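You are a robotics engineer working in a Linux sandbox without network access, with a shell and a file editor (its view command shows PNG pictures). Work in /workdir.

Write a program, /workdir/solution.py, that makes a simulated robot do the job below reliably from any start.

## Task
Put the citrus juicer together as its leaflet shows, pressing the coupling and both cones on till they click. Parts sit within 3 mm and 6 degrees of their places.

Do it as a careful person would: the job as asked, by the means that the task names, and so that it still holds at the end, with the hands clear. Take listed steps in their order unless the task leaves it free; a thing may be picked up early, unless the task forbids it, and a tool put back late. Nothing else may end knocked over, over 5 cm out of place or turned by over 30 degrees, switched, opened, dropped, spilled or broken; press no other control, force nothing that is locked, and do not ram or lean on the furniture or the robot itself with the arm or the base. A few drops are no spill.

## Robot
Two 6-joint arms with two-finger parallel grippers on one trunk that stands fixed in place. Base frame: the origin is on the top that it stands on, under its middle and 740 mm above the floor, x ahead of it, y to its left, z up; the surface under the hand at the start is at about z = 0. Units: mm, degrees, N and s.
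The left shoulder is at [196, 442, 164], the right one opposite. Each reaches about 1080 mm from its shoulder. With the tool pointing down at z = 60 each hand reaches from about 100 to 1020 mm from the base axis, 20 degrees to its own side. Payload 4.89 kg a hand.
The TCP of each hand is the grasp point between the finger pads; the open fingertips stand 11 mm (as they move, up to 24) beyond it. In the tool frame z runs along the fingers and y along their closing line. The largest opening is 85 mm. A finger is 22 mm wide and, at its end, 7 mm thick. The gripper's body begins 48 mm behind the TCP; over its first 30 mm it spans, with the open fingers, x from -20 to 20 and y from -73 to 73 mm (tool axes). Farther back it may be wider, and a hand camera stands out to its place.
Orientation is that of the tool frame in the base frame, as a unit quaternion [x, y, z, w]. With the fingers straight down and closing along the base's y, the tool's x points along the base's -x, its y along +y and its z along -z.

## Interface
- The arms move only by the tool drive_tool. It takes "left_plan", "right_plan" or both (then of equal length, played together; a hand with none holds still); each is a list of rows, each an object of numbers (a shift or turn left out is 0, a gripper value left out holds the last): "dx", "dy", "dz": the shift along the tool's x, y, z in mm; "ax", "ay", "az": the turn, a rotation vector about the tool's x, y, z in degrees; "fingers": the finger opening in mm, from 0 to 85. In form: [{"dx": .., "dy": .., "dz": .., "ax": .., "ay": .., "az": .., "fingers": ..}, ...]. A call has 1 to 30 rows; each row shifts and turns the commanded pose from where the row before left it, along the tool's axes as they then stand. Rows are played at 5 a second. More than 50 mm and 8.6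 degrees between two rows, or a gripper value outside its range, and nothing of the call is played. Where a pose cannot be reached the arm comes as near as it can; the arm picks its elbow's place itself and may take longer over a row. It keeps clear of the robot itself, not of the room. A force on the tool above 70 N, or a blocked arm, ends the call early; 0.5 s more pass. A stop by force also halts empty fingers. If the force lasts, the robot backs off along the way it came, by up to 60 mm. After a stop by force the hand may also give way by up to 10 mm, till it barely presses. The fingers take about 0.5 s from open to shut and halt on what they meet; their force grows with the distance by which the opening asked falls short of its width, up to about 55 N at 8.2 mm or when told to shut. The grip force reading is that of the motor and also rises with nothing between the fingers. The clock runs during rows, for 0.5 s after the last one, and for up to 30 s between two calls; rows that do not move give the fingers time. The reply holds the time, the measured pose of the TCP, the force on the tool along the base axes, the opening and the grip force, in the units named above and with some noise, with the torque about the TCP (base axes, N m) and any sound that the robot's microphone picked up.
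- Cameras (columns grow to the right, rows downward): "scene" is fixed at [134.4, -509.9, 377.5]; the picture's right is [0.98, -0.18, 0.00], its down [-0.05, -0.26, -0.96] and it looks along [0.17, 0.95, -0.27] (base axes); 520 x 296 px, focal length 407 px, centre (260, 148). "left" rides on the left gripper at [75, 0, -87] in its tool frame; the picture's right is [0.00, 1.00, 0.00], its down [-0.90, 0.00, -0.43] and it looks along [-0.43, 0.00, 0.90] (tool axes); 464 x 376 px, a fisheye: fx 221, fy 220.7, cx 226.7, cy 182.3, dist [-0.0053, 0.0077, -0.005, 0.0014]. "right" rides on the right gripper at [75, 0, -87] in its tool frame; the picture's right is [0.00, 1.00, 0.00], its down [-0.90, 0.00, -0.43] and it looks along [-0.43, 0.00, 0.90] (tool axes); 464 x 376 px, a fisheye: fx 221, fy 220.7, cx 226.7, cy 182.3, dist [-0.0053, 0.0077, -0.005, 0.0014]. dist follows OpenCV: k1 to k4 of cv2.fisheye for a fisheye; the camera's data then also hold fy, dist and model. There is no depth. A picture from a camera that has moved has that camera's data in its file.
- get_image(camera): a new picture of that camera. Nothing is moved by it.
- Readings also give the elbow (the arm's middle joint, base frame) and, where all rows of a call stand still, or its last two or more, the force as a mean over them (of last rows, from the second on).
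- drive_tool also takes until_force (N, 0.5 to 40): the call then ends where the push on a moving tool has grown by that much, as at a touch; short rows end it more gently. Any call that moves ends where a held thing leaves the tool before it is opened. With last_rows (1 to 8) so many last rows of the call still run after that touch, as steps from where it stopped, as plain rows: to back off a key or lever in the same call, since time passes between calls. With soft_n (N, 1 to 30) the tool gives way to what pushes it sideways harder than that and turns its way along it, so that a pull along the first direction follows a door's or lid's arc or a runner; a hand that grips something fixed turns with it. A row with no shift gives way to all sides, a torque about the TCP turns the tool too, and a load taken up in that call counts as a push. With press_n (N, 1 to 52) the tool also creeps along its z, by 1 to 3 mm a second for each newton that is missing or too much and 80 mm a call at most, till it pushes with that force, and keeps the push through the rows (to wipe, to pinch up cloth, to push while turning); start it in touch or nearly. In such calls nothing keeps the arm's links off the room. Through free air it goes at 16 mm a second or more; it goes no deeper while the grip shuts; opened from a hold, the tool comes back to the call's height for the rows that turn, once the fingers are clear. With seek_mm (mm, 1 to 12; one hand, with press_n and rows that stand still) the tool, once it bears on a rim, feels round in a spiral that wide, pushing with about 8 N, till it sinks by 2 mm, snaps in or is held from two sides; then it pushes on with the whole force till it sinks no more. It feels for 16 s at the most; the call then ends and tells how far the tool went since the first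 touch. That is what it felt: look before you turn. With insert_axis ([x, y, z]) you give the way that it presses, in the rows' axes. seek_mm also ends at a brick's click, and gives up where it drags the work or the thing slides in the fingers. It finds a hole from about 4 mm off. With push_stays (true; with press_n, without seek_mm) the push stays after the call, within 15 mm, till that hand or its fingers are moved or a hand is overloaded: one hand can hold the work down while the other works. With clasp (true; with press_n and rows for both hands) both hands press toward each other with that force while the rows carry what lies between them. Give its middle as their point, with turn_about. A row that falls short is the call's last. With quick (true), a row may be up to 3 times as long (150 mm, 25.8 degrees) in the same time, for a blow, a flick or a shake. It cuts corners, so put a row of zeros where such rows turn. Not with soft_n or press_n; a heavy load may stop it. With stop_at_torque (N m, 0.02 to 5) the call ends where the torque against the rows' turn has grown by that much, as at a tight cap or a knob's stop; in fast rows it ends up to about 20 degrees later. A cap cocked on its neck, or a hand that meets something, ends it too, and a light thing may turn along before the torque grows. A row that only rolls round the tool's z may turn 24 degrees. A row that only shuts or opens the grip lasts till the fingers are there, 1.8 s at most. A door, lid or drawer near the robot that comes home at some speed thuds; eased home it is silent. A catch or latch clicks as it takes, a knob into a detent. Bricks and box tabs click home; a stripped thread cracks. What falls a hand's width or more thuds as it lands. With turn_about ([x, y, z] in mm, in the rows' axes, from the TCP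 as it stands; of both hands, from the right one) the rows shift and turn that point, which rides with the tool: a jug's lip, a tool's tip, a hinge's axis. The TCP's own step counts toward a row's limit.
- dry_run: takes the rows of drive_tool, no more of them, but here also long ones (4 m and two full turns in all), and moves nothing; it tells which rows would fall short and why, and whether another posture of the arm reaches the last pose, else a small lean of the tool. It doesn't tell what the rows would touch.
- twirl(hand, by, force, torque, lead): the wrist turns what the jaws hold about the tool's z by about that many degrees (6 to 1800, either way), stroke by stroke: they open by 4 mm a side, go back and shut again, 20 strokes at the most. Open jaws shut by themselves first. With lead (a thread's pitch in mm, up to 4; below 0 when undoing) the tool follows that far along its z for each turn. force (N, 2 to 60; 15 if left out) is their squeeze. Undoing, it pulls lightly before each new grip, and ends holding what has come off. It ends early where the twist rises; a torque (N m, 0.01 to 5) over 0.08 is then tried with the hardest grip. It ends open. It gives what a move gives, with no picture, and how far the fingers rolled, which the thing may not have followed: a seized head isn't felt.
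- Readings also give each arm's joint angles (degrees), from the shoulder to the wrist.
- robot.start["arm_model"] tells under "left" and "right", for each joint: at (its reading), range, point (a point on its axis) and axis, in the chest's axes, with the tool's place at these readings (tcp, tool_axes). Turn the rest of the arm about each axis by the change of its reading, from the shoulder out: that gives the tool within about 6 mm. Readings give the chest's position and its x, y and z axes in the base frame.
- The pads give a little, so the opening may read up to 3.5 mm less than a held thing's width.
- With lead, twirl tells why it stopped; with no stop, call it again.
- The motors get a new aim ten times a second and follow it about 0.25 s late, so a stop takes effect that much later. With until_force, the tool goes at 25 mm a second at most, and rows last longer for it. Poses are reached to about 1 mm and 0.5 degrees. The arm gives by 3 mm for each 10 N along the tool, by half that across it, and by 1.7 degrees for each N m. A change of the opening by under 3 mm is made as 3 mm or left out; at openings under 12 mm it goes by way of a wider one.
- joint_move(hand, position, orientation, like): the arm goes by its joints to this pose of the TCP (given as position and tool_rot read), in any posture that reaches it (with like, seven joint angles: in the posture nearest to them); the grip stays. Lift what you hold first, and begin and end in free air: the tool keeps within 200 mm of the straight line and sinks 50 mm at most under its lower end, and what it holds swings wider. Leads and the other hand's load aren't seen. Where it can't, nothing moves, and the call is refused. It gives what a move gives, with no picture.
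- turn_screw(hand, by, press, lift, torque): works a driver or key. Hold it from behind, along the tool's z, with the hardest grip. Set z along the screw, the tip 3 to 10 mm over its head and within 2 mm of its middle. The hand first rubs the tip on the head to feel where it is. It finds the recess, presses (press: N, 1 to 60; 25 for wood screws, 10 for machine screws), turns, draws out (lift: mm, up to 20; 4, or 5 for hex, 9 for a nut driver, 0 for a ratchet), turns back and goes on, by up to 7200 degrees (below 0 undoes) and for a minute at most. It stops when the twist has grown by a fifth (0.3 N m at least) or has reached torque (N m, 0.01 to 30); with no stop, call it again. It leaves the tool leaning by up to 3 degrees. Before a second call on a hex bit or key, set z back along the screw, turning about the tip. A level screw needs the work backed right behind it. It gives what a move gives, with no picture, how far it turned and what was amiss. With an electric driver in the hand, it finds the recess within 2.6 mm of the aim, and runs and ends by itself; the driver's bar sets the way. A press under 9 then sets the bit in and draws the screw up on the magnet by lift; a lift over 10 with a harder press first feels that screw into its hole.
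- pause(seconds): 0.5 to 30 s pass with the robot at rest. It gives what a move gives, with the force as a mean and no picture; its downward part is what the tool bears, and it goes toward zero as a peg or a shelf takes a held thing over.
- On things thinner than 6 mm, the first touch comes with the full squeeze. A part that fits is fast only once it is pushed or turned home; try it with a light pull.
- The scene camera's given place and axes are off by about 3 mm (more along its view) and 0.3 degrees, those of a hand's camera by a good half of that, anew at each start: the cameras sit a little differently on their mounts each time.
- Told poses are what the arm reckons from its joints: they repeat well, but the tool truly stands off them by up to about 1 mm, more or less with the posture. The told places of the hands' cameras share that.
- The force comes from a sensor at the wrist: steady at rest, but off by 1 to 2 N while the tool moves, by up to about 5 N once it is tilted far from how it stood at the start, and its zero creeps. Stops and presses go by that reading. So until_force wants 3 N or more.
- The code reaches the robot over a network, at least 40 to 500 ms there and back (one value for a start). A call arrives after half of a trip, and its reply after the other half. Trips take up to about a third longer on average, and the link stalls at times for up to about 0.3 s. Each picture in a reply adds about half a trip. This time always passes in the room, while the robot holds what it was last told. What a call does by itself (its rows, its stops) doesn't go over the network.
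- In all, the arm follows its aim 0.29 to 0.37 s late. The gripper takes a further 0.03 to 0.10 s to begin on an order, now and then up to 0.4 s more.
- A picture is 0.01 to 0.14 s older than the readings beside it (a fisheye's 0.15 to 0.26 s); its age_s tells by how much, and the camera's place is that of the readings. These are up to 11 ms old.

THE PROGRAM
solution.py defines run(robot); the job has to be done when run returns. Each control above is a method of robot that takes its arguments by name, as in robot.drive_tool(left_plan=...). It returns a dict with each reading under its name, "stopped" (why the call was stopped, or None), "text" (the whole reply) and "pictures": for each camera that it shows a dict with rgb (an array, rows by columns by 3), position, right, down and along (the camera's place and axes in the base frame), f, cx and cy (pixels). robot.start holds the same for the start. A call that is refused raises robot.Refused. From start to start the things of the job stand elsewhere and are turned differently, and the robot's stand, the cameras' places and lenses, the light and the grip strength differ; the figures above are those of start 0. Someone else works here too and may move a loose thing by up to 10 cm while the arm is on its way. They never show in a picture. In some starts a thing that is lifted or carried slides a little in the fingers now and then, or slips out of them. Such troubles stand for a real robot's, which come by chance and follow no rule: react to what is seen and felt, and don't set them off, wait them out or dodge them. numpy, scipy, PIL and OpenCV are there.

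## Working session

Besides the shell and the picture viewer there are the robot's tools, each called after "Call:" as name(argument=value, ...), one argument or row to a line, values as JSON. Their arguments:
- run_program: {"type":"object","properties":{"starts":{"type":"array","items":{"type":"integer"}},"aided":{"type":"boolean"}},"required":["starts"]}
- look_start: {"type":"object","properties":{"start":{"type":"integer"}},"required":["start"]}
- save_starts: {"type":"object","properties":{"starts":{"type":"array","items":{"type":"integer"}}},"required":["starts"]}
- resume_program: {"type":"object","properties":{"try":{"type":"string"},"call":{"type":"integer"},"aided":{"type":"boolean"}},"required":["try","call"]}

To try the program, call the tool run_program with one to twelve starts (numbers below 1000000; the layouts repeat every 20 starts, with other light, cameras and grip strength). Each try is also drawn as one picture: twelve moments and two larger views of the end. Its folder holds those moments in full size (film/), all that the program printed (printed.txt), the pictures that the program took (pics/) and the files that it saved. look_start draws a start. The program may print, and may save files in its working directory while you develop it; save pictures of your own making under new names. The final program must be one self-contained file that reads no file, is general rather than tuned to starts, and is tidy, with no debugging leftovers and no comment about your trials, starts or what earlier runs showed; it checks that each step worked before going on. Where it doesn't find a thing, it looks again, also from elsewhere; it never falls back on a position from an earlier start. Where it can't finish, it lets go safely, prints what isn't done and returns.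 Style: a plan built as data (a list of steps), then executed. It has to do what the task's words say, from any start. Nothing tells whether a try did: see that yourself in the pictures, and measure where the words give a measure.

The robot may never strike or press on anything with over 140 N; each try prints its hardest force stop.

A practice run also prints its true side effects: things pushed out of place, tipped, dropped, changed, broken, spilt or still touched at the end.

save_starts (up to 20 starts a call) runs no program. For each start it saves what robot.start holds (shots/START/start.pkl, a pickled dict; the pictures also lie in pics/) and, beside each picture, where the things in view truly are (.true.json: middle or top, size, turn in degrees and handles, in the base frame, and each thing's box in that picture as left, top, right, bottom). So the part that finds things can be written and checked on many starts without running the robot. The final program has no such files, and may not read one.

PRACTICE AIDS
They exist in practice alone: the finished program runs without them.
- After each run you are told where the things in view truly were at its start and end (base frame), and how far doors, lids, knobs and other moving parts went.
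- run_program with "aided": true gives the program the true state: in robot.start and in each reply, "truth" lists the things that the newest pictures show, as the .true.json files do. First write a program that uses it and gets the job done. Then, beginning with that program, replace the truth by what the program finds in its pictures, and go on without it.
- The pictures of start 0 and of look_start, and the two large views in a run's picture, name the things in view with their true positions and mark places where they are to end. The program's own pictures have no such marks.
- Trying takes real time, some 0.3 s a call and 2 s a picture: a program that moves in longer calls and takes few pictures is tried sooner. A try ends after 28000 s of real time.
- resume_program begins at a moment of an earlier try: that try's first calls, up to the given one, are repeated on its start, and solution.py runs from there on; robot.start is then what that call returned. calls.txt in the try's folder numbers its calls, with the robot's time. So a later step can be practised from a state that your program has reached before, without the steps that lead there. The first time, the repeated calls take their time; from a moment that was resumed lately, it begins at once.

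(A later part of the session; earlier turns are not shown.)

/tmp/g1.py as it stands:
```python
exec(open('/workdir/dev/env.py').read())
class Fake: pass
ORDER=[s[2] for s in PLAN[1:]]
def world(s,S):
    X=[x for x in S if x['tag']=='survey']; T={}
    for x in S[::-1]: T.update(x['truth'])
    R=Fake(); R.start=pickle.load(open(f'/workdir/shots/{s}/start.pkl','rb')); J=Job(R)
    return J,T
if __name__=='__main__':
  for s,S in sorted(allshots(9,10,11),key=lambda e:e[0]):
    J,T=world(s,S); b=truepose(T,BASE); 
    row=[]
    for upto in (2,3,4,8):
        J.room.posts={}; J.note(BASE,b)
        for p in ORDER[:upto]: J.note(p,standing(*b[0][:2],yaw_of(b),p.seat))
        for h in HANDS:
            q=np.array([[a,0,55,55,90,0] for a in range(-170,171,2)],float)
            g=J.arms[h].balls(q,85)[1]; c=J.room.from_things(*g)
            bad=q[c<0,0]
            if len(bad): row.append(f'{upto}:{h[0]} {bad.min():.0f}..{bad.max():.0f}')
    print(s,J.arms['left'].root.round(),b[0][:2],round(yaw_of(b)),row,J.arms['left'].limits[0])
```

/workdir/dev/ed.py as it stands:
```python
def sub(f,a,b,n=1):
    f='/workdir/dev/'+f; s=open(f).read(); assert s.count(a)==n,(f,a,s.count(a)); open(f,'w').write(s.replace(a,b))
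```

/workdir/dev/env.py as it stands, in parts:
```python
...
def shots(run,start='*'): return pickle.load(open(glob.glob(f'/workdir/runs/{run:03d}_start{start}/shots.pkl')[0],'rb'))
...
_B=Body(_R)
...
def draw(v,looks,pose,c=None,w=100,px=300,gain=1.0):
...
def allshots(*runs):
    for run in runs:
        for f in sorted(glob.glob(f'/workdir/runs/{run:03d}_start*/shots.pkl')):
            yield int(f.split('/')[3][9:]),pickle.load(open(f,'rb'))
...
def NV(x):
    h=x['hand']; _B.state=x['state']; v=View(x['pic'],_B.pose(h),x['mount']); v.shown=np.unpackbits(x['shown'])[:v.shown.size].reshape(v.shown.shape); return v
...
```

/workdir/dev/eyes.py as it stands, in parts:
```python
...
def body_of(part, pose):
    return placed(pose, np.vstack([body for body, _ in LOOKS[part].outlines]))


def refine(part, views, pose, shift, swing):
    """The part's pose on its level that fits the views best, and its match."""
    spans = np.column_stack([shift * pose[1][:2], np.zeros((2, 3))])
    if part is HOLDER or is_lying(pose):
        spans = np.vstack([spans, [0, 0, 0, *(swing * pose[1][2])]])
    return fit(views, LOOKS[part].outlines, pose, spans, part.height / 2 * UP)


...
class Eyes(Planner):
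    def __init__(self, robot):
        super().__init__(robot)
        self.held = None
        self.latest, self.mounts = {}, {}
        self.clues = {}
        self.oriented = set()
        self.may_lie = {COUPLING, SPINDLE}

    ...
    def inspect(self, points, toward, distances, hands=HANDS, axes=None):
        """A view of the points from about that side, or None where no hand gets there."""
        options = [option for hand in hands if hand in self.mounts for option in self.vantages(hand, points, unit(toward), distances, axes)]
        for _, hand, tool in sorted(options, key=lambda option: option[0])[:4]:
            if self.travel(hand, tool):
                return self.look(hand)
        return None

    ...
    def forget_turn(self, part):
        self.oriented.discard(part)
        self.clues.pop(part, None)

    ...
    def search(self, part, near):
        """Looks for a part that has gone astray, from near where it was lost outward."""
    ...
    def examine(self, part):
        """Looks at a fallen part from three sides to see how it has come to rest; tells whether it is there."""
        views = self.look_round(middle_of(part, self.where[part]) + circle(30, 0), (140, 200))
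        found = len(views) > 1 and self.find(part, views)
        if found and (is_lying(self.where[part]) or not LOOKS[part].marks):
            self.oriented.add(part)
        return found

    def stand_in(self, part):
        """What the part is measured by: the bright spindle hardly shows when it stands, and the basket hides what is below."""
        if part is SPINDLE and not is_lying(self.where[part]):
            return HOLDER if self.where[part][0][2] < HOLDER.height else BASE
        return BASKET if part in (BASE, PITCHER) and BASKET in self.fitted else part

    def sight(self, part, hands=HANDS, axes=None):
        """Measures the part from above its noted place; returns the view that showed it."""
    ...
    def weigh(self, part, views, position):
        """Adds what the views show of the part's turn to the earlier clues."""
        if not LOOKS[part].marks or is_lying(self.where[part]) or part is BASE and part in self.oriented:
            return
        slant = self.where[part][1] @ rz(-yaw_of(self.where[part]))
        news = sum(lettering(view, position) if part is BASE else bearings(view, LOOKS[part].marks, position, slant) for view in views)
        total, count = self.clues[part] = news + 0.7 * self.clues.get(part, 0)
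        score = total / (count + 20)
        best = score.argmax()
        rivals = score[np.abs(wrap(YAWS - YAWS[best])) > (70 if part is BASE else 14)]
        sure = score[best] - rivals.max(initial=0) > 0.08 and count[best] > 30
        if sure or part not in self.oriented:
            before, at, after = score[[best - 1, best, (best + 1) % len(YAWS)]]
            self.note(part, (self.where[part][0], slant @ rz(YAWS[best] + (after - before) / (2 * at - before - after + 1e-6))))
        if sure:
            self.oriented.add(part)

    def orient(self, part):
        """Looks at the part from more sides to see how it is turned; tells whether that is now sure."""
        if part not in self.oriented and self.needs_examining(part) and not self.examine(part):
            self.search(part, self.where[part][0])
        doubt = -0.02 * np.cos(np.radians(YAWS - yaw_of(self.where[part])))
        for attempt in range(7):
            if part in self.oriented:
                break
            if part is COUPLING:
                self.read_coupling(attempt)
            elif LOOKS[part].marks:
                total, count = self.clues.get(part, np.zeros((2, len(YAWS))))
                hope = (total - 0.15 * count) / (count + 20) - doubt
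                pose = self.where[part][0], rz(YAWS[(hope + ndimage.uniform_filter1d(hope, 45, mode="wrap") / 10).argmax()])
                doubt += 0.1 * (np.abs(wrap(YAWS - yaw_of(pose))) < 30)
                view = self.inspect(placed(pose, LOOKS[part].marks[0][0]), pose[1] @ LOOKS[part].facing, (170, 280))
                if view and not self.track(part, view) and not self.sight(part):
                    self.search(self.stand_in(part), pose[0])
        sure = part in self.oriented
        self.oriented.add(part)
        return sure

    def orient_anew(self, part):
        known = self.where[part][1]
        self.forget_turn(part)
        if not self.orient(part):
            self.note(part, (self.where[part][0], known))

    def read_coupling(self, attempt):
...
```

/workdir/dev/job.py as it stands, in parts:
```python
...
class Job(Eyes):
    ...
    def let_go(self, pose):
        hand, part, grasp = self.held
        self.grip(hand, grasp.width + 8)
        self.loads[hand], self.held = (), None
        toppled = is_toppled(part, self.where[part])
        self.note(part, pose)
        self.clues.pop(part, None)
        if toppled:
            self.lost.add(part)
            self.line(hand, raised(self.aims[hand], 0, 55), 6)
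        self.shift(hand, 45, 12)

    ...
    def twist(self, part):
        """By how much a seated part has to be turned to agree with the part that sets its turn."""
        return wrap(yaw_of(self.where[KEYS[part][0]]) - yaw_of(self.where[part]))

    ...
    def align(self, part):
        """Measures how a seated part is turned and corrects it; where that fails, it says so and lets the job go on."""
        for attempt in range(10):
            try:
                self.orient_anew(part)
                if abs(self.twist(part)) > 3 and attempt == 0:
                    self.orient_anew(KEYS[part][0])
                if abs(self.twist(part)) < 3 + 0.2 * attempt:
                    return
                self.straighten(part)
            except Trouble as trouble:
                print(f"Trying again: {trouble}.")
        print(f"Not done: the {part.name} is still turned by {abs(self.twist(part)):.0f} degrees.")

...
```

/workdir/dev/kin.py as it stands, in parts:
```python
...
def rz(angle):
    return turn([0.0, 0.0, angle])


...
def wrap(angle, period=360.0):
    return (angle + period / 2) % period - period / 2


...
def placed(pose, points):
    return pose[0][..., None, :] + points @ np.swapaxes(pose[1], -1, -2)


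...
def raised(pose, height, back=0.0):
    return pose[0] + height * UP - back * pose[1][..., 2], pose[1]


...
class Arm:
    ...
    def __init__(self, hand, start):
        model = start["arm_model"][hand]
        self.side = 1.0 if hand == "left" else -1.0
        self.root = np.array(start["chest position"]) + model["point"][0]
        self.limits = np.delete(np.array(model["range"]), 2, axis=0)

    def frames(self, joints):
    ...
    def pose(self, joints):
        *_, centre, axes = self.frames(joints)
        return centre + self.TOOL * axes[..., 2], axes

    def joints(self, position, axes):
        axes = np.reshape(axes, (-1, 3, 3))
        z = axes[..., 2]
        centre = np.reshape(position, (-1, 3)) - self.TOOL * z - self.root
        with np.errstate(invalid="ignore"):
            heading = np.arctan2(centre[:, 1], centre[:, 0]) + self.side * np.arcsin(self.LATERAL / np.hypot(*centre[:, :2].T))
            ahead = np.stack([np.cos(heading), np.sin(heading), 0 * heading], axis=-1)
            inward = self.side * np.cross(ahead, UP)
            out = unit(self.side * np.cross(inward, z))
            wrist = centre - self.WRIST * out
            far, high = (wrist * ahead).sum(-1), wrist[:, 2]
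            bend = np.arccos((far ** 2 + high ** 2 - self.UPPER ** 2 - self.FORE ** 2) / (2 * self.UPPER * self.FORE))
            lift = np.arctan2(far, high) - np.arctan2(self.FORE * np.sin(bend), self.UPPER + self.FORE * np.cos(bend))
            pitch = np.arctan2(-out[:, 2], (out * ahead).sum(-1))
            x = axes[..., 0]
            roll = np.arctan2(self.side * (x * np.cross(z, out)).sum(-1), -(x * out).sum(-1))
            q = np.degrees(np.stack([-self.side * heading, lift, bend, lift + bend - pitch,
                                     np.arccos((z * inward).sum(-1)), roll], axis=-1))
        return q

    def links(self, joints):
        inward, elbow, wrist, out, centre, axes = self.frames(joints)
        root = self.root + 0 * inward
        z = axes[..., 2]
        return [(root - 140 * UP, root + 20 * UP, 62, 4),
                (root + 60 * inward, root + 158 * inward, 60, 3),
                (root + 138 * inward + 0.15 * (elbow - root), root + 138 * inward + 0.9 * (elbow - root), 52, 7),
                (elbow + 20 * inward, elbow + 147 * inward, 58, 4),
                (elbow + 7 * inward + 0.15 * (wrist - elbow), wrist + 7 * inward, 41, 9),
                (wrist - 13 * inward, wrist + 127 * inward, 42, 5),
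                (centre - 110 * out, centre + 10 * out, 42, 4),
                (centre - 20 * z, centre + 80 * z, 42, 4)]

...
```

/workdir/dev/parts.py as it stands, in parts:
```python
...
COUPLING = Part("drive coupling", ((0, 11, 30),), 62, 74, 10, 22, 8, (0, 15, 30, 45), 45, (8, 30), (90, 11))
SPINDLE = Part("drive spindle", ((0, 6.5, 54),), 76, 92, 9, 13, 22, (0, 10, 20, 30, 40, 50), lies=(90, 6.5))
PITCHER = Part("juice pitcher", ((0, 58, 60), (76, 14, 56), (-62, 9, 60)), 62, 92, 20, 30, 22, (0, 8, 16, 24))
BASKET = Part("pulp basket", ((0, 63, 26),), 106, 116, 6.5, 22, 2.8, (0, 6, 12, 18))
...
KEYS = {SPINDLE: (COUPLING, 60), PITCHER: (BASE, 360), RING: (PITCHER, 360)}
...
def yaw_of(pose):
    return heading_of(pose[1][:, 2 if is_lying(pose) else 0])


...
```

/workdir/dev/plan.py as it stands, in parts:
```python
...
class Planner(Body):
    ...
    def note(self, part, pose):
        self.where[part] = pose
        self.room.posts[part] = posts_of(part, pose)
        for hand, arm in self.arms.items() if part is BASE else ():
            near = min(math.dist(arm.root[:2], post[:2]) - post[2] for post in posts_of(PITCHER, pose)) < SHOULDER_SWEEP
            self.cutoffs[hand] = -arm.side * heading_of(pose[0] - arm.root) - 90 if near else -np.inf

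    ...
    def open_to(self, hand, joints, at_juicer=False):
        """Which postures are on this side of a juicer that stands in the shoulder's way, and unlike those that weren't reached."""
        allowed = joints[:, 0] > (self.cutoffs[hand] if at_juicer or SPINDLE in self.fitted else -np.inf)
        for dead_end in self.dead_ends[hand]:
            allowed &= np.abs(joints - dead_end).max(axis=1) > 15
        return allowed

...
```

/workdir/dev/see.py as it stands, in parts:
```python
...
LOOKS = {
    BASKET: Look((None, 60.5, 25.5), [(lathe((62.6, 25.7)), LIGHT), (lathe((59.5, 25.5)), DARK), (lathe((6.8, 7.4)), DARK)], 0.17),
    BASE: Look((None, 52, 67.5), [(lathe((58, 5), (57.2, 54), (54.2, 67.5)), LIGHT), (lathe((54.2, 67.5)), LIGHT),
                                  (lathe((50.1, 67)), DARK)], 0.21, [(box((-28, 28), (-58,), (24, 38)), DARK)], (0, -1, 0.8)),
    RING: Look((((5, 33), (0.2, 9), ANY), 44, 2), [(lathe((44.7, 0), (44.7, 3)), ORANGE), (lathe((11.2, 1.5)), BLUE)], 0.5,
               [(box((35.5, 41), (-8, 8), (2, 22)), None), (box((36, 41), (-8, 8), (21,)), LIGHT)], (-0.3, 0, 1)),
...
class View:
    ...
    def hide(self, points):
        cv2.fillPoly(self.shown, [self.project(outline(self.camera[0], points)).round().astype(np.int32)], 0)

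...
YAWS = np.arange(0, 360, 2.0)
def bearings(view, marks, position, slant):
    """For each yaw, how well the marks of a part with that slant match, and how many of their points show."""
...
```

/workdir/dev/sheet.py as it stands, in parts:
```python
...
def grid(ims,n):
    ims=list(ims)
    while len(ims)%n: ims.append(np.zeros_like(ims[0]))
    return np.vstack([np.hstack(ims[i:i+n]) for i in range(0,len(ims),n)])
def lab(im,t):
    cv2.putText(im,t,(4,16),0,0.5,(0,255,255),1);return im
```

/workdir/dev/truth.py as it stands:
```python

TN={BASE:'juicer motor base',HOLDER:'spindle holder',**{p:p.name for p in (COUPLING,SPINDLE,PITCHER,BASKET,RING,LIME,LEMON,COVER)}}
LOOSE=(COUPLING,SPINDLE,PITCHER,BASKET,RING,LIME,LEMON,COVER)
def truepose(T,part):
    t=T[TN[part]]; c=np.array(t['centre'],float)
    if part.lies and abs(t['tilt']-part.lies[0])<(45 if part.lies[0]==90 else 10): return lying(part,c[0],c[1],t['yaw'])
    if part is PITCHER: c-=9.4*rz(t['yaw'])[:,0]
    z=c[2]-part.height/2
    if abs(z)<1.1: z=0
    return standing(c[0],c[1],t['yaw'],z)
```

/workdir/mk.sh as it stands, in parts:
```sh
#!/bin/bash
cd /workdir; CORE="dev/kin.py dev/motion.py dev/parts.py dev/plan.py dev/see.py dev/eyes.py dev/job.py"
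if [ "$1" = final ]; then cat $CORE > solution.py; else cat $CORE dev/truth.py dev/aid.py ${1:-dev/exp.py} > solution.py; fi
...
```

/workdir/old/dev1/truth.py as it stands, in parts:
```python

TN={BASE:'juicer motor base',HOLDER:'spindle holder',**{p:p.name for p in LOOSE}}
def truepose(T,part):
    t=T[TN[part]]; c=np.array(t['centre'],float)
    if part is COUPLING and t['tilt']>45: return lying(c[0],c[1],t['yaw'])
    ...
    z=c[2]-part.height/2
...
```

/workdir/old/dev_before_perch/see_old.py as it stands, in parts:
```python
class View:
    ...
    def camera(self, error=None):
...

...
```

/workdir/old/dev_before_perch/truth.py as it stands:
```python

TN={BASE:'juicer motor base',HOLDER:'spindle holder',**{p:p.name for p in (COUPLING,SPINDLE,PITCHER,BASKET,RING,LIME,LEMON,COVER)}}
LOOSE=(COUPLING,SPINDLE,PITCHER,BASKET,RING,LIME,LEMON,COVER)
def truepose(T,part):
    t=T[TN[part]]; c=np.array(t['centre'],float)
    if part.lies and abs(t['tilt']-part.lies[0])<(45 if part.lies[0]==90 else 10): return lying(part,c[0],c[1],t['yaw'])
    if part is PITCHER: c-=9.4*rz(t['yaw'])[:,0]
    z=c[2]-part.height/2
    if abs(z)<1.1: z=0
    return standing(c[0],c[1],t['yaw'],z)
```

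View /workdir/v/a.png

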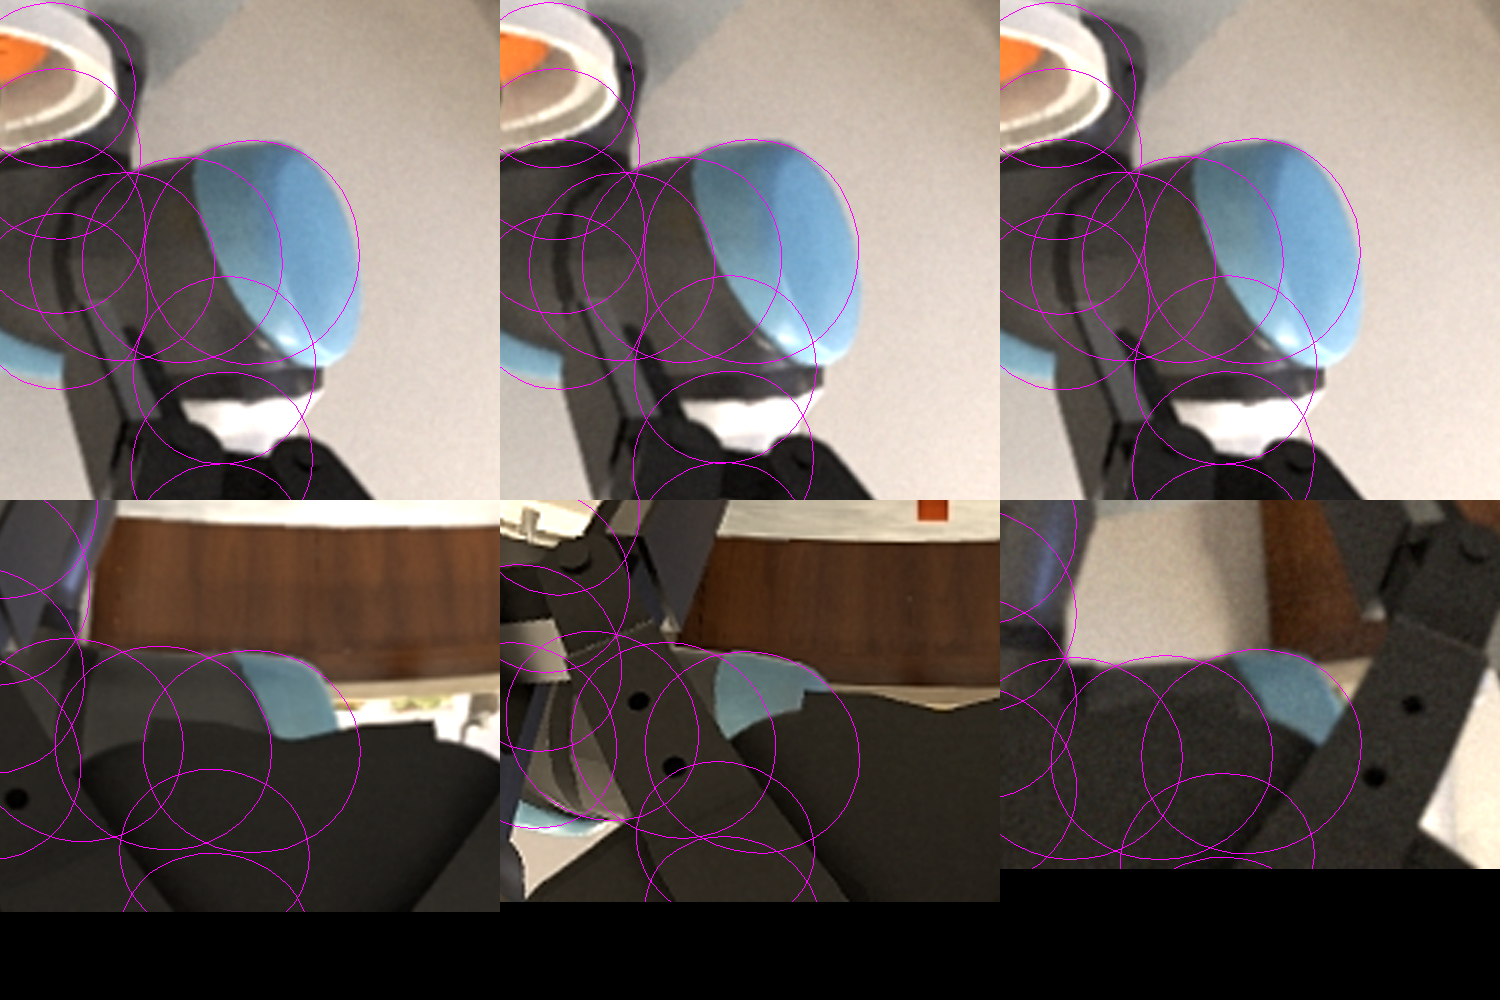

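```bash
cd /workdir && cat > /tmp/b3.py <<'E'
exec(open('/workdir/dev/env.py').read())
x=shots(32,231)[25]; _B.state=x['state']; p=_B.pose('left'); A=_B.arms['left']
for back in (0,-15,-22,-30,-45):
    q=A.joints(*raised(p,0,back)); print(q.round(1), A.links(q)[1][1].round(), A.links(q)[3][0].round(),A.links(q)[3][1].round())
E
python3 /tmp/b3.py; grep -n "" runs/032_start231/calls.txt | sed -n '190,212p'; cat /tmp/g2.py; grep -l "upper arm" runs/*/log.txt runs/*/printed.txt
```

```text
[[-21.5 -24.6 142.9  89.6 118.9 -41.4]] [[118. 273. 164.]] [[-97. 337. 550.]] [[-51. 218. 550.]]
[[-23.2 -25.4 145.4  92.2 119.7 -43.1]] [[122. 275. 164.]] [[-100.  330.  548.]] [[-50. 213. 548.]]
[[-24.  -25.7 146.6  93.4 120.1 -43.9]] [[124. 276. 164.]] [[-100.  327.  547.]] [[-49. 211. 547.]]
[[-25.  -26.  147.9  94.9 120.5 -44.9]] [[127. 277. 164.]] [[-101.  323.  546.]] [[-47. 208. 546.]]
[[-26.9 -26.6 150.5  97.9 121.4 -46.9]] [[131. 279. 164.]] [[-101.  316.  544.]] [[-43. 203. 544.]]
190:190 316.6 s get_image
191:191 317.0 s dry_run
192:192 318.9 s drive_tool
193:193 320.1 s pause
194:194 320.2 s get_image
195:195 321.7 s drive_tool
196:196 321.8 s dry_run
197:197 324.9 s drive_tool
198:198 326.1 s pause
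199:199 326.2 s get_image
200:200 328.2 s drive_tool
201:201 328.5 s dry_run
202:202 329.5 s drive_tool
203:203 329.7 s dry_run
204:204 335.8 s drive_tool
205:205 336.9 s pause
206:206 337.1 s get_image
207:207 339.4 s drive_tool
208:208 339.6 s dry_run
209:209 340.5 s drive_tool
210:210 341.9 s drive_tool
211:211 342.0 s dry_run
212:212 347.6 s drive_tool
exec(open('/tmp/g1.py').read().replace('__main__','x').replace("ORDER=[s[2] for s in PLAN[1:]]",""))
W={0:806,5:1007,9:1052,1:554,10:551,11:857,2:551,3:851,4:752,6:647,7:548,8:551,12:551,13:551,14:953,15:650,16:857,17:854,18:551,19:953}
if __name__=='__main__':
  for s,S in sorted(allshots(9,10,11),key=lambda e:e[0]):
    J,T=world(s,S); J.room.wall=W[s]; J.room.leaflet=(540,W[s]-455); J.room.right_end=W[s]-960
    for p in TN:
        if p is not SPINDLE: J.take_note(p,truepose(T,p))
    t0=time.time(); row=[]
    for p in ORDER[3:]:
        if not J.ahead(p).picks(p):
            c=J.choose(p); row.append(f'GATHER {p.name} {c.hand} {c.goal[0].round()}'); J.note(p,c.goal)
    for p in ORDER[1:]:
        for k in range(4):
            try: c=J.choose(p)
            except Trouble as e: row.append(str(e)); break
            t=compose(J.where[p],c.grasp.tools); row.append(c.hand[0]+('' if c.to_seat else '*')+'%.0f'%np.degrees(np.arccos(min(1,-t[1][2,2])))); J.note(p,c.goal)
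            if c.to_seat: break
        J.fitted.append(p)
    print(s,{h:round(v) for h,v in J.cutoffs.items() if v>-999},' '.join(row),'%.0fs'%(time.time()-t0),flush=True)
runs/023_start3/log.txt
runs/032_start231/log.txt
```

```bash
cd /workdir && cat > /tmp/h1.py <<'E'
exec(open('/workdir/dev/env.py').read())
ims=[]
for s,S in allshots(32):
    for i,x in enumerate(S):
        if 'orient_anew:pitcher' in x['tag'] and x['tag'].endswith('orient:pitcher inspect'):
            v=NV(x); t=truepose(x['truth'],PITCHER); pos=x['where']['juice pitcher'][0]
            if 'pulp basket' in x['fitted']:
                pose,sc=refine(BASKET,[v],x['where']['pulp basket'],8,12); v.hide(body_of(BASKET,pose)); pos=np.append(pose[0][:2],62)
            else: pos=refine(PITCHER,[v],x['where']['juice pitcher'],8,12)[0][0]
            tot,cnt=bearings(v,LOOKS[PITCHER].marks,pos,np.eye(3)); sc=tot/(cnt+20); d=wrap(YAWS-yaw_of(t))
            near=np.abs(d)<40; b=np.where(near,sc,-9).argmax(); r1=sc[near&(np.abs(wrap(YAWS-YAWS[b]))>14)].max(); r2=sc[~near].max()
            ray=(v.camera[0]-placed(t,np.array([[75,0,35.]]))[0])@t[1]
            print(s,i,int(x['state']['time_s']),len(x['fitted']),'err %3.0f best %.2f n %3d nearrival %.2f far %.2f at %4.0f'%(d[b],sc[b],cnt[b],r1,r2,d[np.where(~near,sc,-9).argmax()]),ray.round())
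            if s==225: ims.append(lab(draw(v,LOOKS[PITCHER].marks,(pos,rz(YAWS[b])),placed(t,np.array([[50,0,35.]]))[0],170,330),str(i)))
cv2.imwrite('v/a.png',grid(ims,4))
E
python3 /tmp/h1.py
```

```text
221 20 241 4 err   0 best 0.16 n  74 nearrival 0.02 far 0.09 at -168 [ 55.  53. 175.]
221 21 246 4 err   0 best 0.12 n  23 nearrival 0.10 far 0.11 at   40 [-189.  -59.  139.]
221 27 310 5 err  -1 best 0.23 n  68 nearrival 0.02 far 0.10 at  -75 [ 58.   4. 161.]
221 30 334 5 err  -2 best 0.20 n  72 nearrival 0.01 far 0.10 at  -52 [ 46.  43. 139.]
221 44 558 8 err  -2 best 0.16 n  75 nearrival 0.00 far 0.09 at  -84 [ 43.  57. 138.]
221 45 572 8 err   4 best 0.12 n  71 nearrival 0.08 far 0.10 at -116 [ -15. -116.  149.]
221 46 579 8 err -38 best 0.00 n   0 nearrival 0.00 far 0.15 at   70 [-213.   -2.  172.]
221 47 584 8 err  20 best 0.09 n  17 nearrival 0.08 far 0.09 at  -40 [-71. 120. 151.]
221 48 589 8 err  34 best 0.08 n   4 nearrival 0.00 far 0.08 at   42 [-189.  -63.  144.]
221 49 593 8 err  -2 best 0.27 n  65 nearrival 0.13 far 0.11 at -180 [-19. 112. 160.]
221 52 619 8 err   0 best 0.22 n  71 nearrival 0.01 far 0.11 at  -56 [ 45.  49. 155.]
221 54 631 8 err  -2 best 0.19 n  73 nearrival -0.02 far 0.12 at  -64 [ 50.  53. 154.]
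221 55 635 8 err  20 best 0.13 n  77 nearrival 0.08 far 0.17 at  -98 [ 43. -86. 154.]
221 56 639 8 err   8 best 0.12 n  51 nearrival 0.10 far 0.16 at -146 [ -34. -117.  167.]
221 57 642 8 err -34 best 0.11 n  44 nearrival 0.11 far 0.12 at -176 [-140. -111.  159.]
221 58 646 8 err  36 best 0.07 n   3 nearrival 0.00 far 0.08 at  -96 [-185.  -55.  139.]
221 59 651 8 err -24 best 0.18 n  57 nearrival 0.18 far 0.11 at  -46 [-18. 111. 135.]
221 60 655 8 err   2 best 0.17 n  59 nearrival 0.01 far 0.13 at  -84 [ 52.  40. 159.]
223 30 322 4 err   0 best 0.23 n  74 nearrival -0.03 far 0.11 at  110 [ 24.  53. 153.]
223 35 401 5 err  -2 best 0.19 n  71 nearrival 0.05 far 0.07 at  -74 [ 58.  51. 178.]
223 42 491 6 err  -2 best 0.31 n  71 nearrival 0.08 far 0.10 at  -78 [ 50.  65. 156.]
223 55 660 8 err   0 best 0.20 n  73 nearrival 0.08 far 0.10 at  138 [ 55.  50. 166.]
223 58 688 8 err   0 best 0.24 n  70 nearrival 0.10 far 0.10 at  128 [ 28.  54. 155.]
225 26 312 4 err   0 best 0.19 n  72 nearrival 0.09 far 0.25 at -166 [ 51.  31. 145.]
225 27 320 4 err  26 best 0.08 n  48 nearrival 0.05 far 0.07 at  130 [-175.  -66.  152.]
225 28 326 4 err   0 best 0.14 n  59 nearrival -0.01 far 0.09 at -100 [ 53. -36. 161.]
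225 29 330 4 err   0 best 0.11 n  74 nearrival 0.04 far 0.09 at  -90 [ 32.  52. 148.]
225 30 335 4 err  -2 best 0.08 n  74 nearrival 0.07 far 0.11 at   68 [-191.   55.  148.]
225 31 339 4 err  -4 best 0.08 n  83 nearrival 0.05 far 0.08 at -176 [-73. 132. 148.]
225 32 344 4 err   4 best 0.16 n  83 nearrival 0.02 far 0.16 at  164 [ -83. -129.  147.]
225 38 409 5 err   2 best 0.16 n  72 nearrival 0.13 far 0.09 at  132 [ 55.  47. 160.]
225 39 413 5 err   4 best 0.12 n  72 nearrival 0.10 far 0.11 at  176 [ -23. -126.  160.]
225 40 419 5 err -30 best 0.07 n  10 nearrival 0.00 far 0.10 at  -74 [-207.  -45.  178.]
225 41 424 5 err -14 best 0.09 n   6 nearrival 0.08 far 0.11 at   56 [-162.   86.  154.]
225 42 429 5 err   0 best 0.20 n  76 nearrival 0.07 far 0.09 at  106 [  9.  95. 137.]
225 57 572 5 err  -1 best 0.12 n  73 nearrival 0.08 far 0.11 at   85 [ 45.  51. 146.]
225 58 576 5 err   5 best 0.00 n   0 nearrival 0.00 far 0.08 at  -97 [-201.   50.  176.]
225 59 582 5 err   3 best 0.23 n  61 nearrival 0.07 far 0.12 at -173 [ -39. -115.  150.]
225 76 863 8 err  -1 best 0.13 n  69 nearrival 0.09 far 0.10 at  -93 [ 42.  33. 143.]
225 77 868 8 err  -3 best 0.00 n   0 nearrival 0.00 far 0.15 at -135 [ -44. -104.  148.]
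225 78 872 8 err  -3 best 0.00 n   0 nearrival 0.00 far 0.11 at -165 [-120. -123.  154.]
225 79 878 8 err   1 best 0.16 n  69 nearrival 0.08 far 0.09 at -129 [ 45. -31. 152.]
225 80 885 8 err -25 best 0.07 n   5 nearrival 0.06 far 0.09 at -149 [-186.   45.  163.]
225 81 891 8 err  -5 best 0.26 n  36 nearrival 0.13 far 0.15 at  131 [-68. 126. 152.]
225 82 894 8 err   9 best 0.11 n  35 nearrival 0.02 far 0.11 at -177 [-21. 122. 136.]
225 85 925 8 err   1 best 0.13 n  69 nearrival 0.08 far 0.12 at   57 [ 37.  31. 143.]
225 86 930 8 err   1 best 0.06 n   5 nearrival 0.04 far 0.10 at   55 [-193.  -44.  150.]
225 87 937 8 err  -3 best 0.13 n  53 nearrival 0.08 far 0.10 at  155 [-57. 129. 159.]
225 88 942 8 err   1 best 0.15 n  72 nearrival 0.14 far 0.09 at   53 [  -7. -103.  154.]
227 23 341 4 err  -2 best 0.19 n  70 nearrival 0.04 far 0.09 at -136 [ -3.  96. 150.]
227 26 365 4 err   1 best 0.19 n  74 nearrival 0.04 far 0.14 at -165 [ 46.  51. 147.]
227 27 371 4 err   1 best 0.16 n  63 nearrival 0.08 far 0.11 at   77 [-175.  -80.  142.]
227 33 463 5 err  -2 best 0.18 n  53 nearrival 0.00 far 0.08 at  122 [ 40.  81. 160.]
227 36 497 5 err   1 best 0.17 n  73 nearrival 0.02 far 0.07 at -131 [ 58.  43. 149.]
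227 50 760 8 err   0 best 0.22 n  73 nearrival 0.09 far 0.05 at  134 [ 45.  65. 155.]
231 35 458 4 err  -1 best 0.22 n  75 nearrival -0.04 far 0.24 at -169 [ 36.  54. 154.]
231 36 464 4 err  27 best 0.11 n  72 nearrival 0.05 far 0.09 at  -59 [-188.  -62.  149.]
231 37 469 4 err  -1 best 0.15 n  72 nearrival 0.10 far 0.09 at -117 [ -2. -72. 197.]
231 38 474 4 err  -1 best 0.34 n  31 nearrival 0.03 far 0.11 at   51 [ 14. 113. 143.]
231 43 547 5 err  -1 best 0.16 n  60 nearrival 0.01 far 0.10 at   69 [ 40.  38. 157.]
231 44 553 5 err  -3 best 0.22 n  10 nearrival 0.08 far 0.13 at -155 [-82. 128. 161.]
231 45 561 5 err -31 best 0.16 n  28 nearrival 0.06 far 0.09 at  -41 [-153.  -86.  158.]
231 46 565 5 err  -1 best 0.19 n  56 nearrival 0.07 far 0.05 at -103 [ 14. -43. 187.]
231 53 639 6 err  -1 best 0.28 n  70 nearrival 0.07 far 0.10 at -133 [ 43.  52. 162.]
231 71 848 8 err   1 best 0.21 n  70 nearrival -0.01 far 0.06 at  -67 [ 40.  38. 148.]
231 74 877 8 err   1 best 0.19 n  71 nearrival 0.02 far 0.10 at  -51 [ 37.  49. 148.]
237 29 343 4 err   0 best 0.15 n  63 nearrival 0.13 far 0.19 at  120 [ 62.  62. 149.]
237 30 350 4 err  18 best 0.07 n  74 nearrival 0.04 far 0.14 at -132 [-178.   87.  147.]
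237 31 355 4 err   0 best 0.13 n  71 nearrival 0.01 far 0.11 at  174 [ 48. -16. 151.]
237 32 360 4 err  -2 best 0.14 n  81 nearrival 0.10 far 0.10 at  -86 [-93. 117. 143.]
237 33 367 4 err  24 best 0.13 n  83 nearrival 0.10 far 0.10 at -154 [ -26. -125.  157.]
237 34 374 4 err  30 best 0.12 n  62 nearrival 0.01 far 0.10 at  -80 [-194.  -27.  155.]
237 35 381 4 err  -4 best 0.09 n  29 nearrival 0.06 far 0.15 at -124 [-13. 116. 140.]
237 41 463 5 err  -1 best 0.20 n  71 nearrival 0.09 far 0.11 at  135 [ 33.  52. 145.]
237 56 611 5 err   0 best 0.17 n  71 nearrival 0.09 far 0.12 at   70 [ 37.  43. 140.]
237 57 616 5 err -38 best 0.00 n   0 nearrival 0.00 far 0.09 at -126 [-200.   60.  167.]
237 58 623 5 err   0 best 0.23 n  72 nearrival 0.02 far 0.12 at  -70 [ 32. -53. 143.]
```

View /workdir/v/a.png

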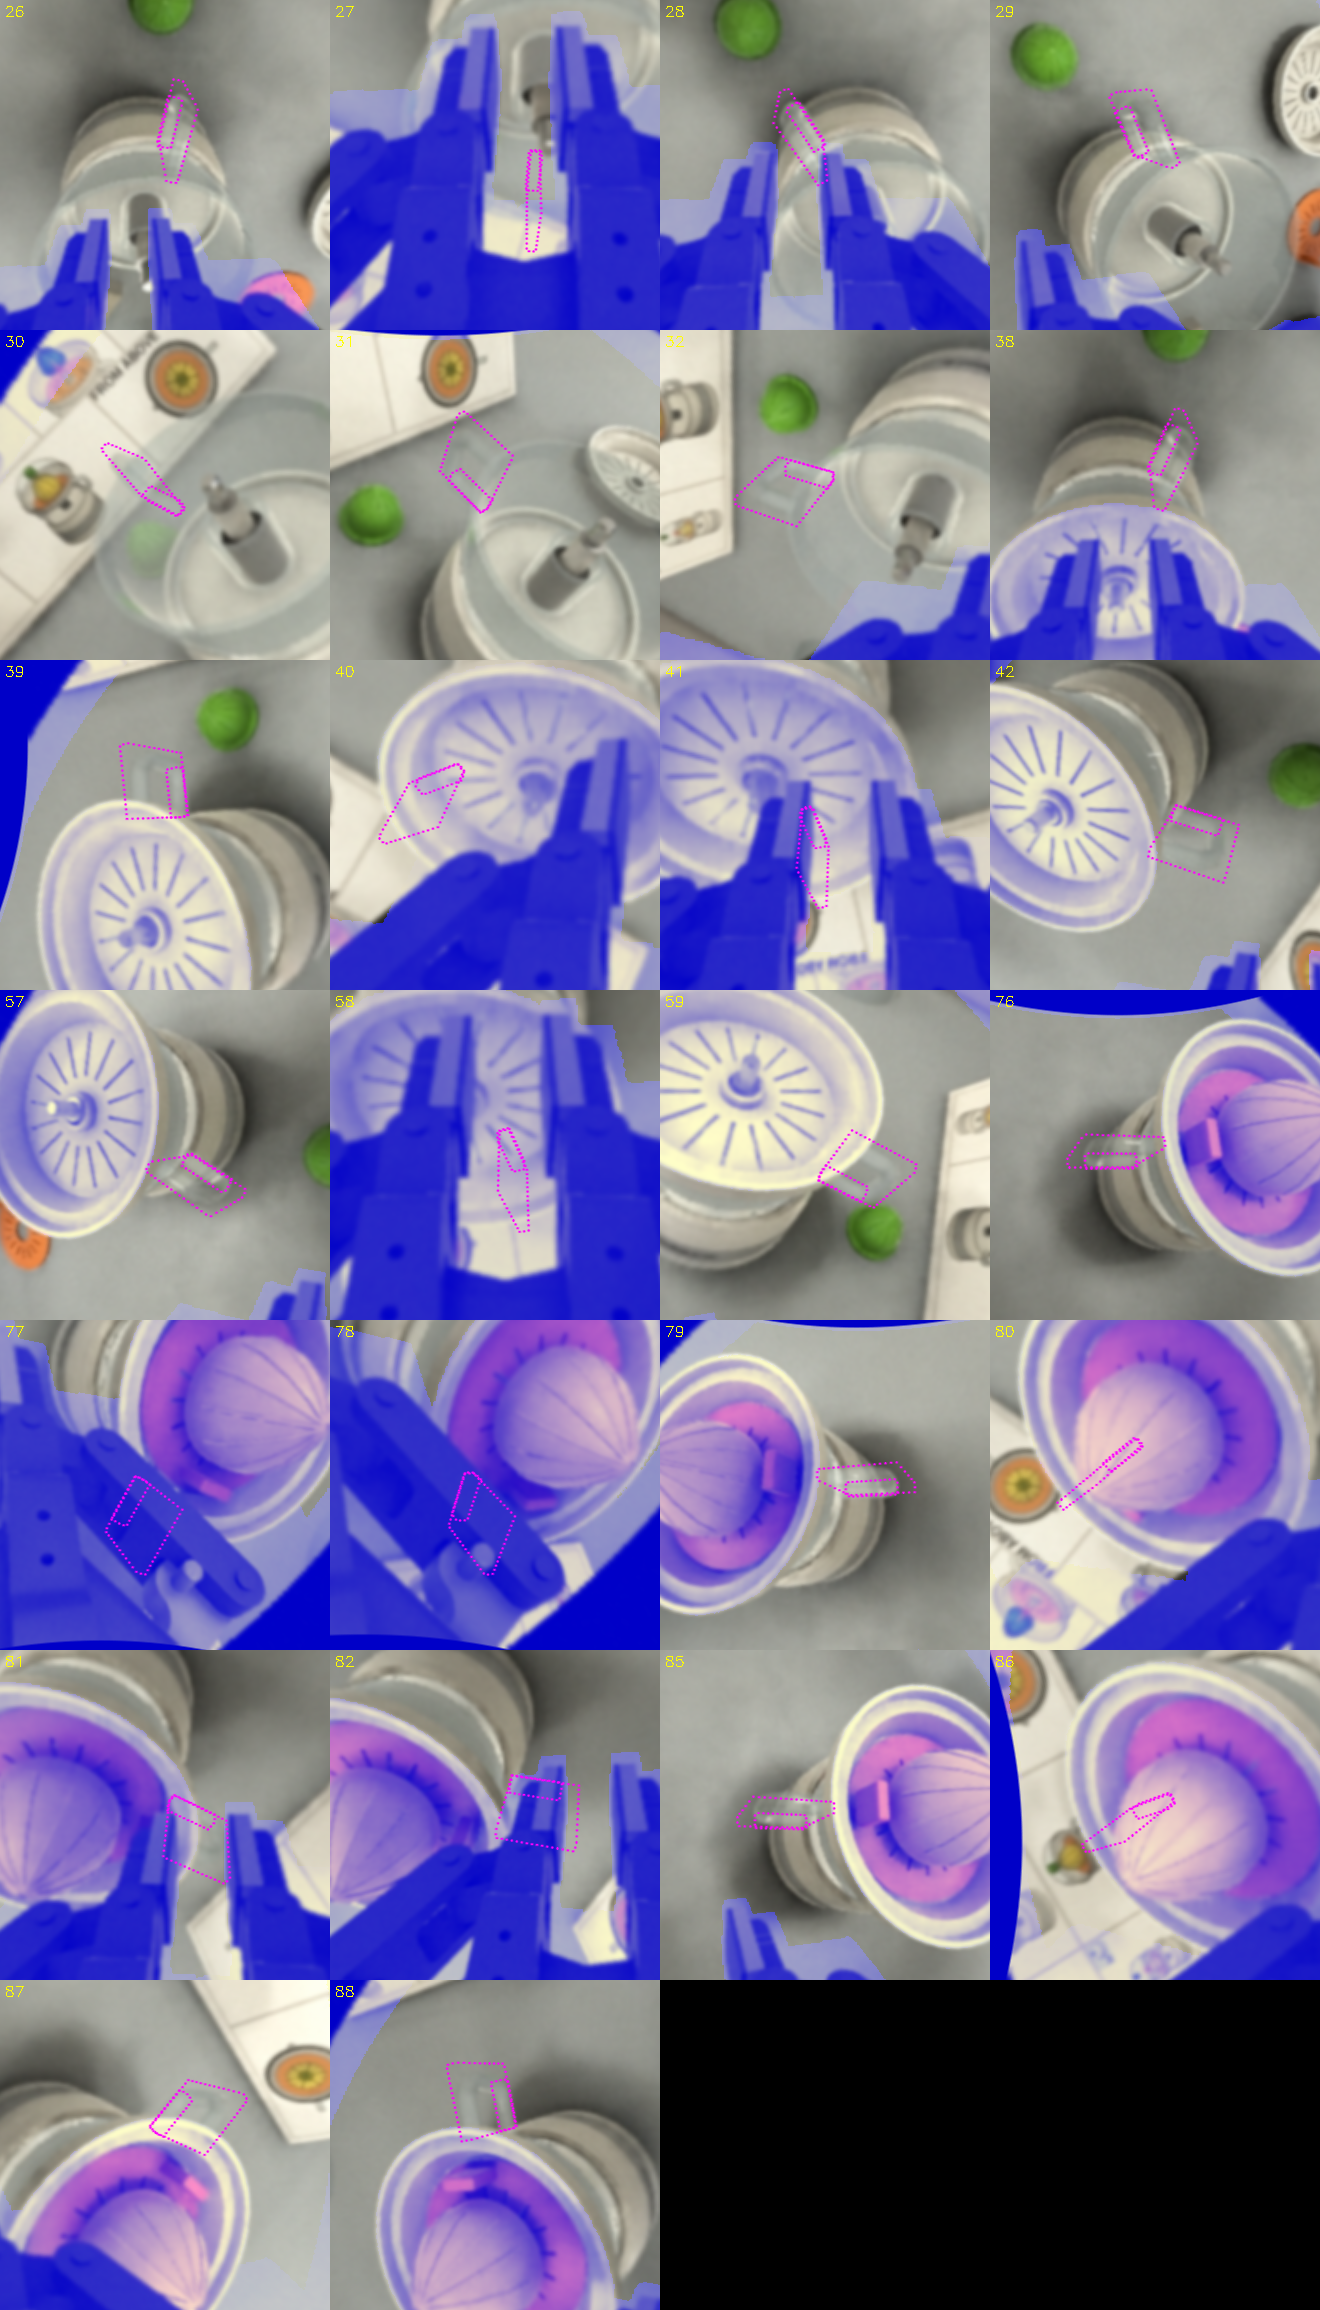

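```bash
cd /workdir && cp -r dev old/dev_before_window && python3 - <<'E'
exec(open('/workdir/dev/ed.py').read())
sub('kin.py','''        self.limits = np.delete(np.array(model["range"]), 2, axis=0)
''','''        low, high = np.delete(np.array(model["range"]), 2, axis=0).T
        self.low = np.maximum(low + 4, [-999, -999, 14, -999, 28, -999])
        self.high = np.minimum(high - 3, [999, 999, 999, 999, 152, 999])
''')
sub('kin.py','''(root + 60 * inward, root + 158 * inward, 60, 3),''','''(root + 60 * inward, root + 158 * inward - 0.05 * (elbow - root), 60, 3),''')
sub('motion.py','''        with np.errstate(invalid="ignore"):
            valid = ((joints > arm.limits[:, 0] + 4) & (joints < arm.limits[:, 1] - 3)).all(axis=1)
            valid &= (joints[:, 2] > 14) & (np.abs(joints[:, 4] - 90) < 62)
''','''        valid = ((joints >= np.minimum(arm.low, self.joints(hand))) & (joints <= np.maximum(arm.high, self.joints(hand)))).all(axis=1)
''')
sub('plan.py','if at_juicer or SPINDLE in self.fitted else','if at_juicer or COUPLING in self.fitted else')
sub('eyes.py','''        self.clues = {}
''','''        self.clues, self.ruled_out = {}, {}
''')
sub('eyes.py','''        self.clues.pop(part, None)

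    def track''','''        self.clues.pop(part, None)
        self.ruled_out.pop(part, None)

    def track''')
sub('eyes.py','''        score = total / (count + 20)
        best''','''        score = total / (count + 20) - self.ruled_out.get(part, 0)
        best''')
sub('eyes.py','''                hope = (total - 0.15 * count) / (count + 20) - doubt
                pose = self.where[part][0], rz(YAWS[(hope + ndimage.uniform_filter1d(hope, 45, mode="wrap") / 10).argmax()])
                doubt += 0.1 * (np.abs(wrap(YAWS - yaw_of(pose))) < 30)
                view = self.inspect(placed(pose, LOOKS[part].marks[0][0]), pose[1] @ LOOKS[part].facing, (170, 280))
                if view and not self.track(part, view) and not self.sight(part):
                    self.search(self.stand_in(part), pose[0])
''','''                hope = (total - 0.15 * count) / (count + 20) - doubt
                yaw = YAWS[(hope + ndimage.uniform_filter1d(hope, 45, mode="wrap") / 10).argmax()]
                doubt += 0.1 * (np.abs(wrap(YAWS - yaw)) < 30)
                self.read_marks(part, yaw, 0)
''')
sub('eyes.py','''    def orient_anew(self, part):
        known = self.where[part][1]
        self.forget_turn(part)
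        if not self.orient(part):
            self.note(part, (self.where[part][0], known))
''','''    def read_marks(self, part, yaw, aside):
        """Looks at where the part's marks are if it is turned by yaw."""
        pose = self.where[part][0], rz(yaw)
        view = self.inspect(placed(pose, LOOKS[part].marks[0][0]), rz(yaw + aside) @ LOOKS[part].facing, (170, 280))
        if view and not self.track(part, view) and not self.sight(part):
            self.search(self.stand_in(part), pose[0])

    def orient_anew(self, part):
        """Measures again how a seated part is turned, knowing that it can't have turned far."""
        self.orient(part)
        known = self.where[part]
        self.forget_turn(part)
        self.ruled_out[part] = np.abs(wrap(YAWS - yaw_of(known))) > 45
        for aside in (0, 45, -80, 20, -110):
            self.read_marks(part, yaw_of(known), aside)
            if part in self.oriented or part not in self.ruled_out:
                return self.orient(part)
        self.note(part, (self.where[part][0], known[1]))
        self.oriented.add(part)
''')
sub('eyes.py','''see how it is turned; tells whether that is now sure."""''','''see how it is turned."""''')
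sub('eyes.py','''        sure = part in self.oriented
        self.oriented.add(part)
        return sure
''','''        self.oriented.add(part)
''')
sub('job.py','''                self.orient_anew(part)
                if abs(self.twist(part)) > 3 and attempt == 0:
                    self.orient_anew(KEYS[part][0])
''','''                self.orient_anew(part)
                self.orient(KEYS[part][0])
''')
E
grep -n "limits" dev/*.py /tmp/g*.py | head; sed -n 1,40p /tmp/g1.py; time python3 /tmp/g2.py
```

```text
dev/why.py:4:    lim=np.minimum((joints-arm.limits[:,0]-4).min(1),(arm.limits[:,1]-3-joints).min(1))
/tmp/g1.py:21:    print(s,J.arms['left'].root.round(),b[0][:2],round(yaw_of(b)),row,J.arms['left'].limits[0])
exec(open('/workdir/dev/env.py').read())
class Fake: pass
ORDER=[s[2] for s in PLAN[1:]]
def world(s,S):
    X=[x for x in S if x['tag']=='survey']; T={}
    for x in S[::-1]: T.update(x['truth'])
    R=Fake(); R.start=pickle.load(open(f'/workdir/shots/{s}/start.pkl','rb')); J=Job(R)
    return J,T
if __name__=='__main__':
  for s,S in sorted(allshots(9,10,11),key=lambda e:e[0]):
    J,T=world(s,S); b=truepose(T,BASE); 
    row=[]
    for upto in (2,3,4,8):
        J.room.posts={}; J.note(BASE,b)
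        for p in ORDER[:upto]: J.note(p,standing(*b[0][:2],yaw_of(b),p.seat))
        for h in HANDS:
            q=np.array([[a,0,55,55,90,0] for a in range(-170,171,2)],float)
            g=J.arms[h].balls(q,85)[1]; c=J.room.from_things(*g)
            bad=q[c<0,0]
            if len(bad): row.append(f'{upto}:{h[0]} {bad.min():.0f}..{bad.max():.0f}')
    print(s,J.arms['left'].root.round(),b[0][:2],round(yaw_of(b)),row,J.arms['left'].limits[0])
0 {} l*0 l31 r10 l0 r0 r10 r0 l10 l0 4s
1 {} l45 r0 l0 l0 l0 l0 r0 r20 3s
2 {} r*0 l45 r0 l0 l0 l0 r0 r0 r0 4s
3 {'left': -67} GATHER dust cover left [410. 210.   0.] l45 r30 l*24 l24 r0 l40 r30 r10 r0 7s
4 {} l31 r0 l0 l0 l0 l0 r0 l0 3s
5 {} r*10 r45 l20 l0 l0 r*0 l0 l10 l0 l0 3s
6 {} l38 r0 l0 r0 l0 l0 r0 l20 3s
7 {} r31 r0 r0 r0 r0 r0 r0 r20 3s
8 {} r*0 r45 r0 r0 r0 r0 r0 r0 r0 4s
9 {} r*0 l45 l0 l0 l0 l0 l30 l10 l0 3s
10 {} r38 r0 l0 l0 l0 l20 l0 l20 2s
11 {'left': -55} GATHER juice pitcher left [410. 570.   0.] GATHER dust cover left [230.  60.   0.] r*0 r45 l40 l24 r0 l30 r10 r10 r0 10s
12 {} l38 l0 l0 r0 l0 r20 r0 r0 3s
13 {} r38 r0 l0 l0 l0 l0 l0 l20 4s
14 {} l45 l10 l0 l0 l0 l10 l0 l0 2s
15 {} r*0 l45 r0 l0 r0 r0 r0 r0 l20 3s
16 {} r45 l10 l0 l0 l0 r10 r10 l0 2s
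17 {} l*40 r45 l0 l0 l0 l0 r10 r10 l10 3s
18 {} r45 r0 r0 r0 r0 r0 r0 r10 3s
19 {} l*0 l45 l20 l0 l6 l0 r38 l10 l0 3s
real	1m11.761s
user	1m8.757s
sys	0m2.730s
```

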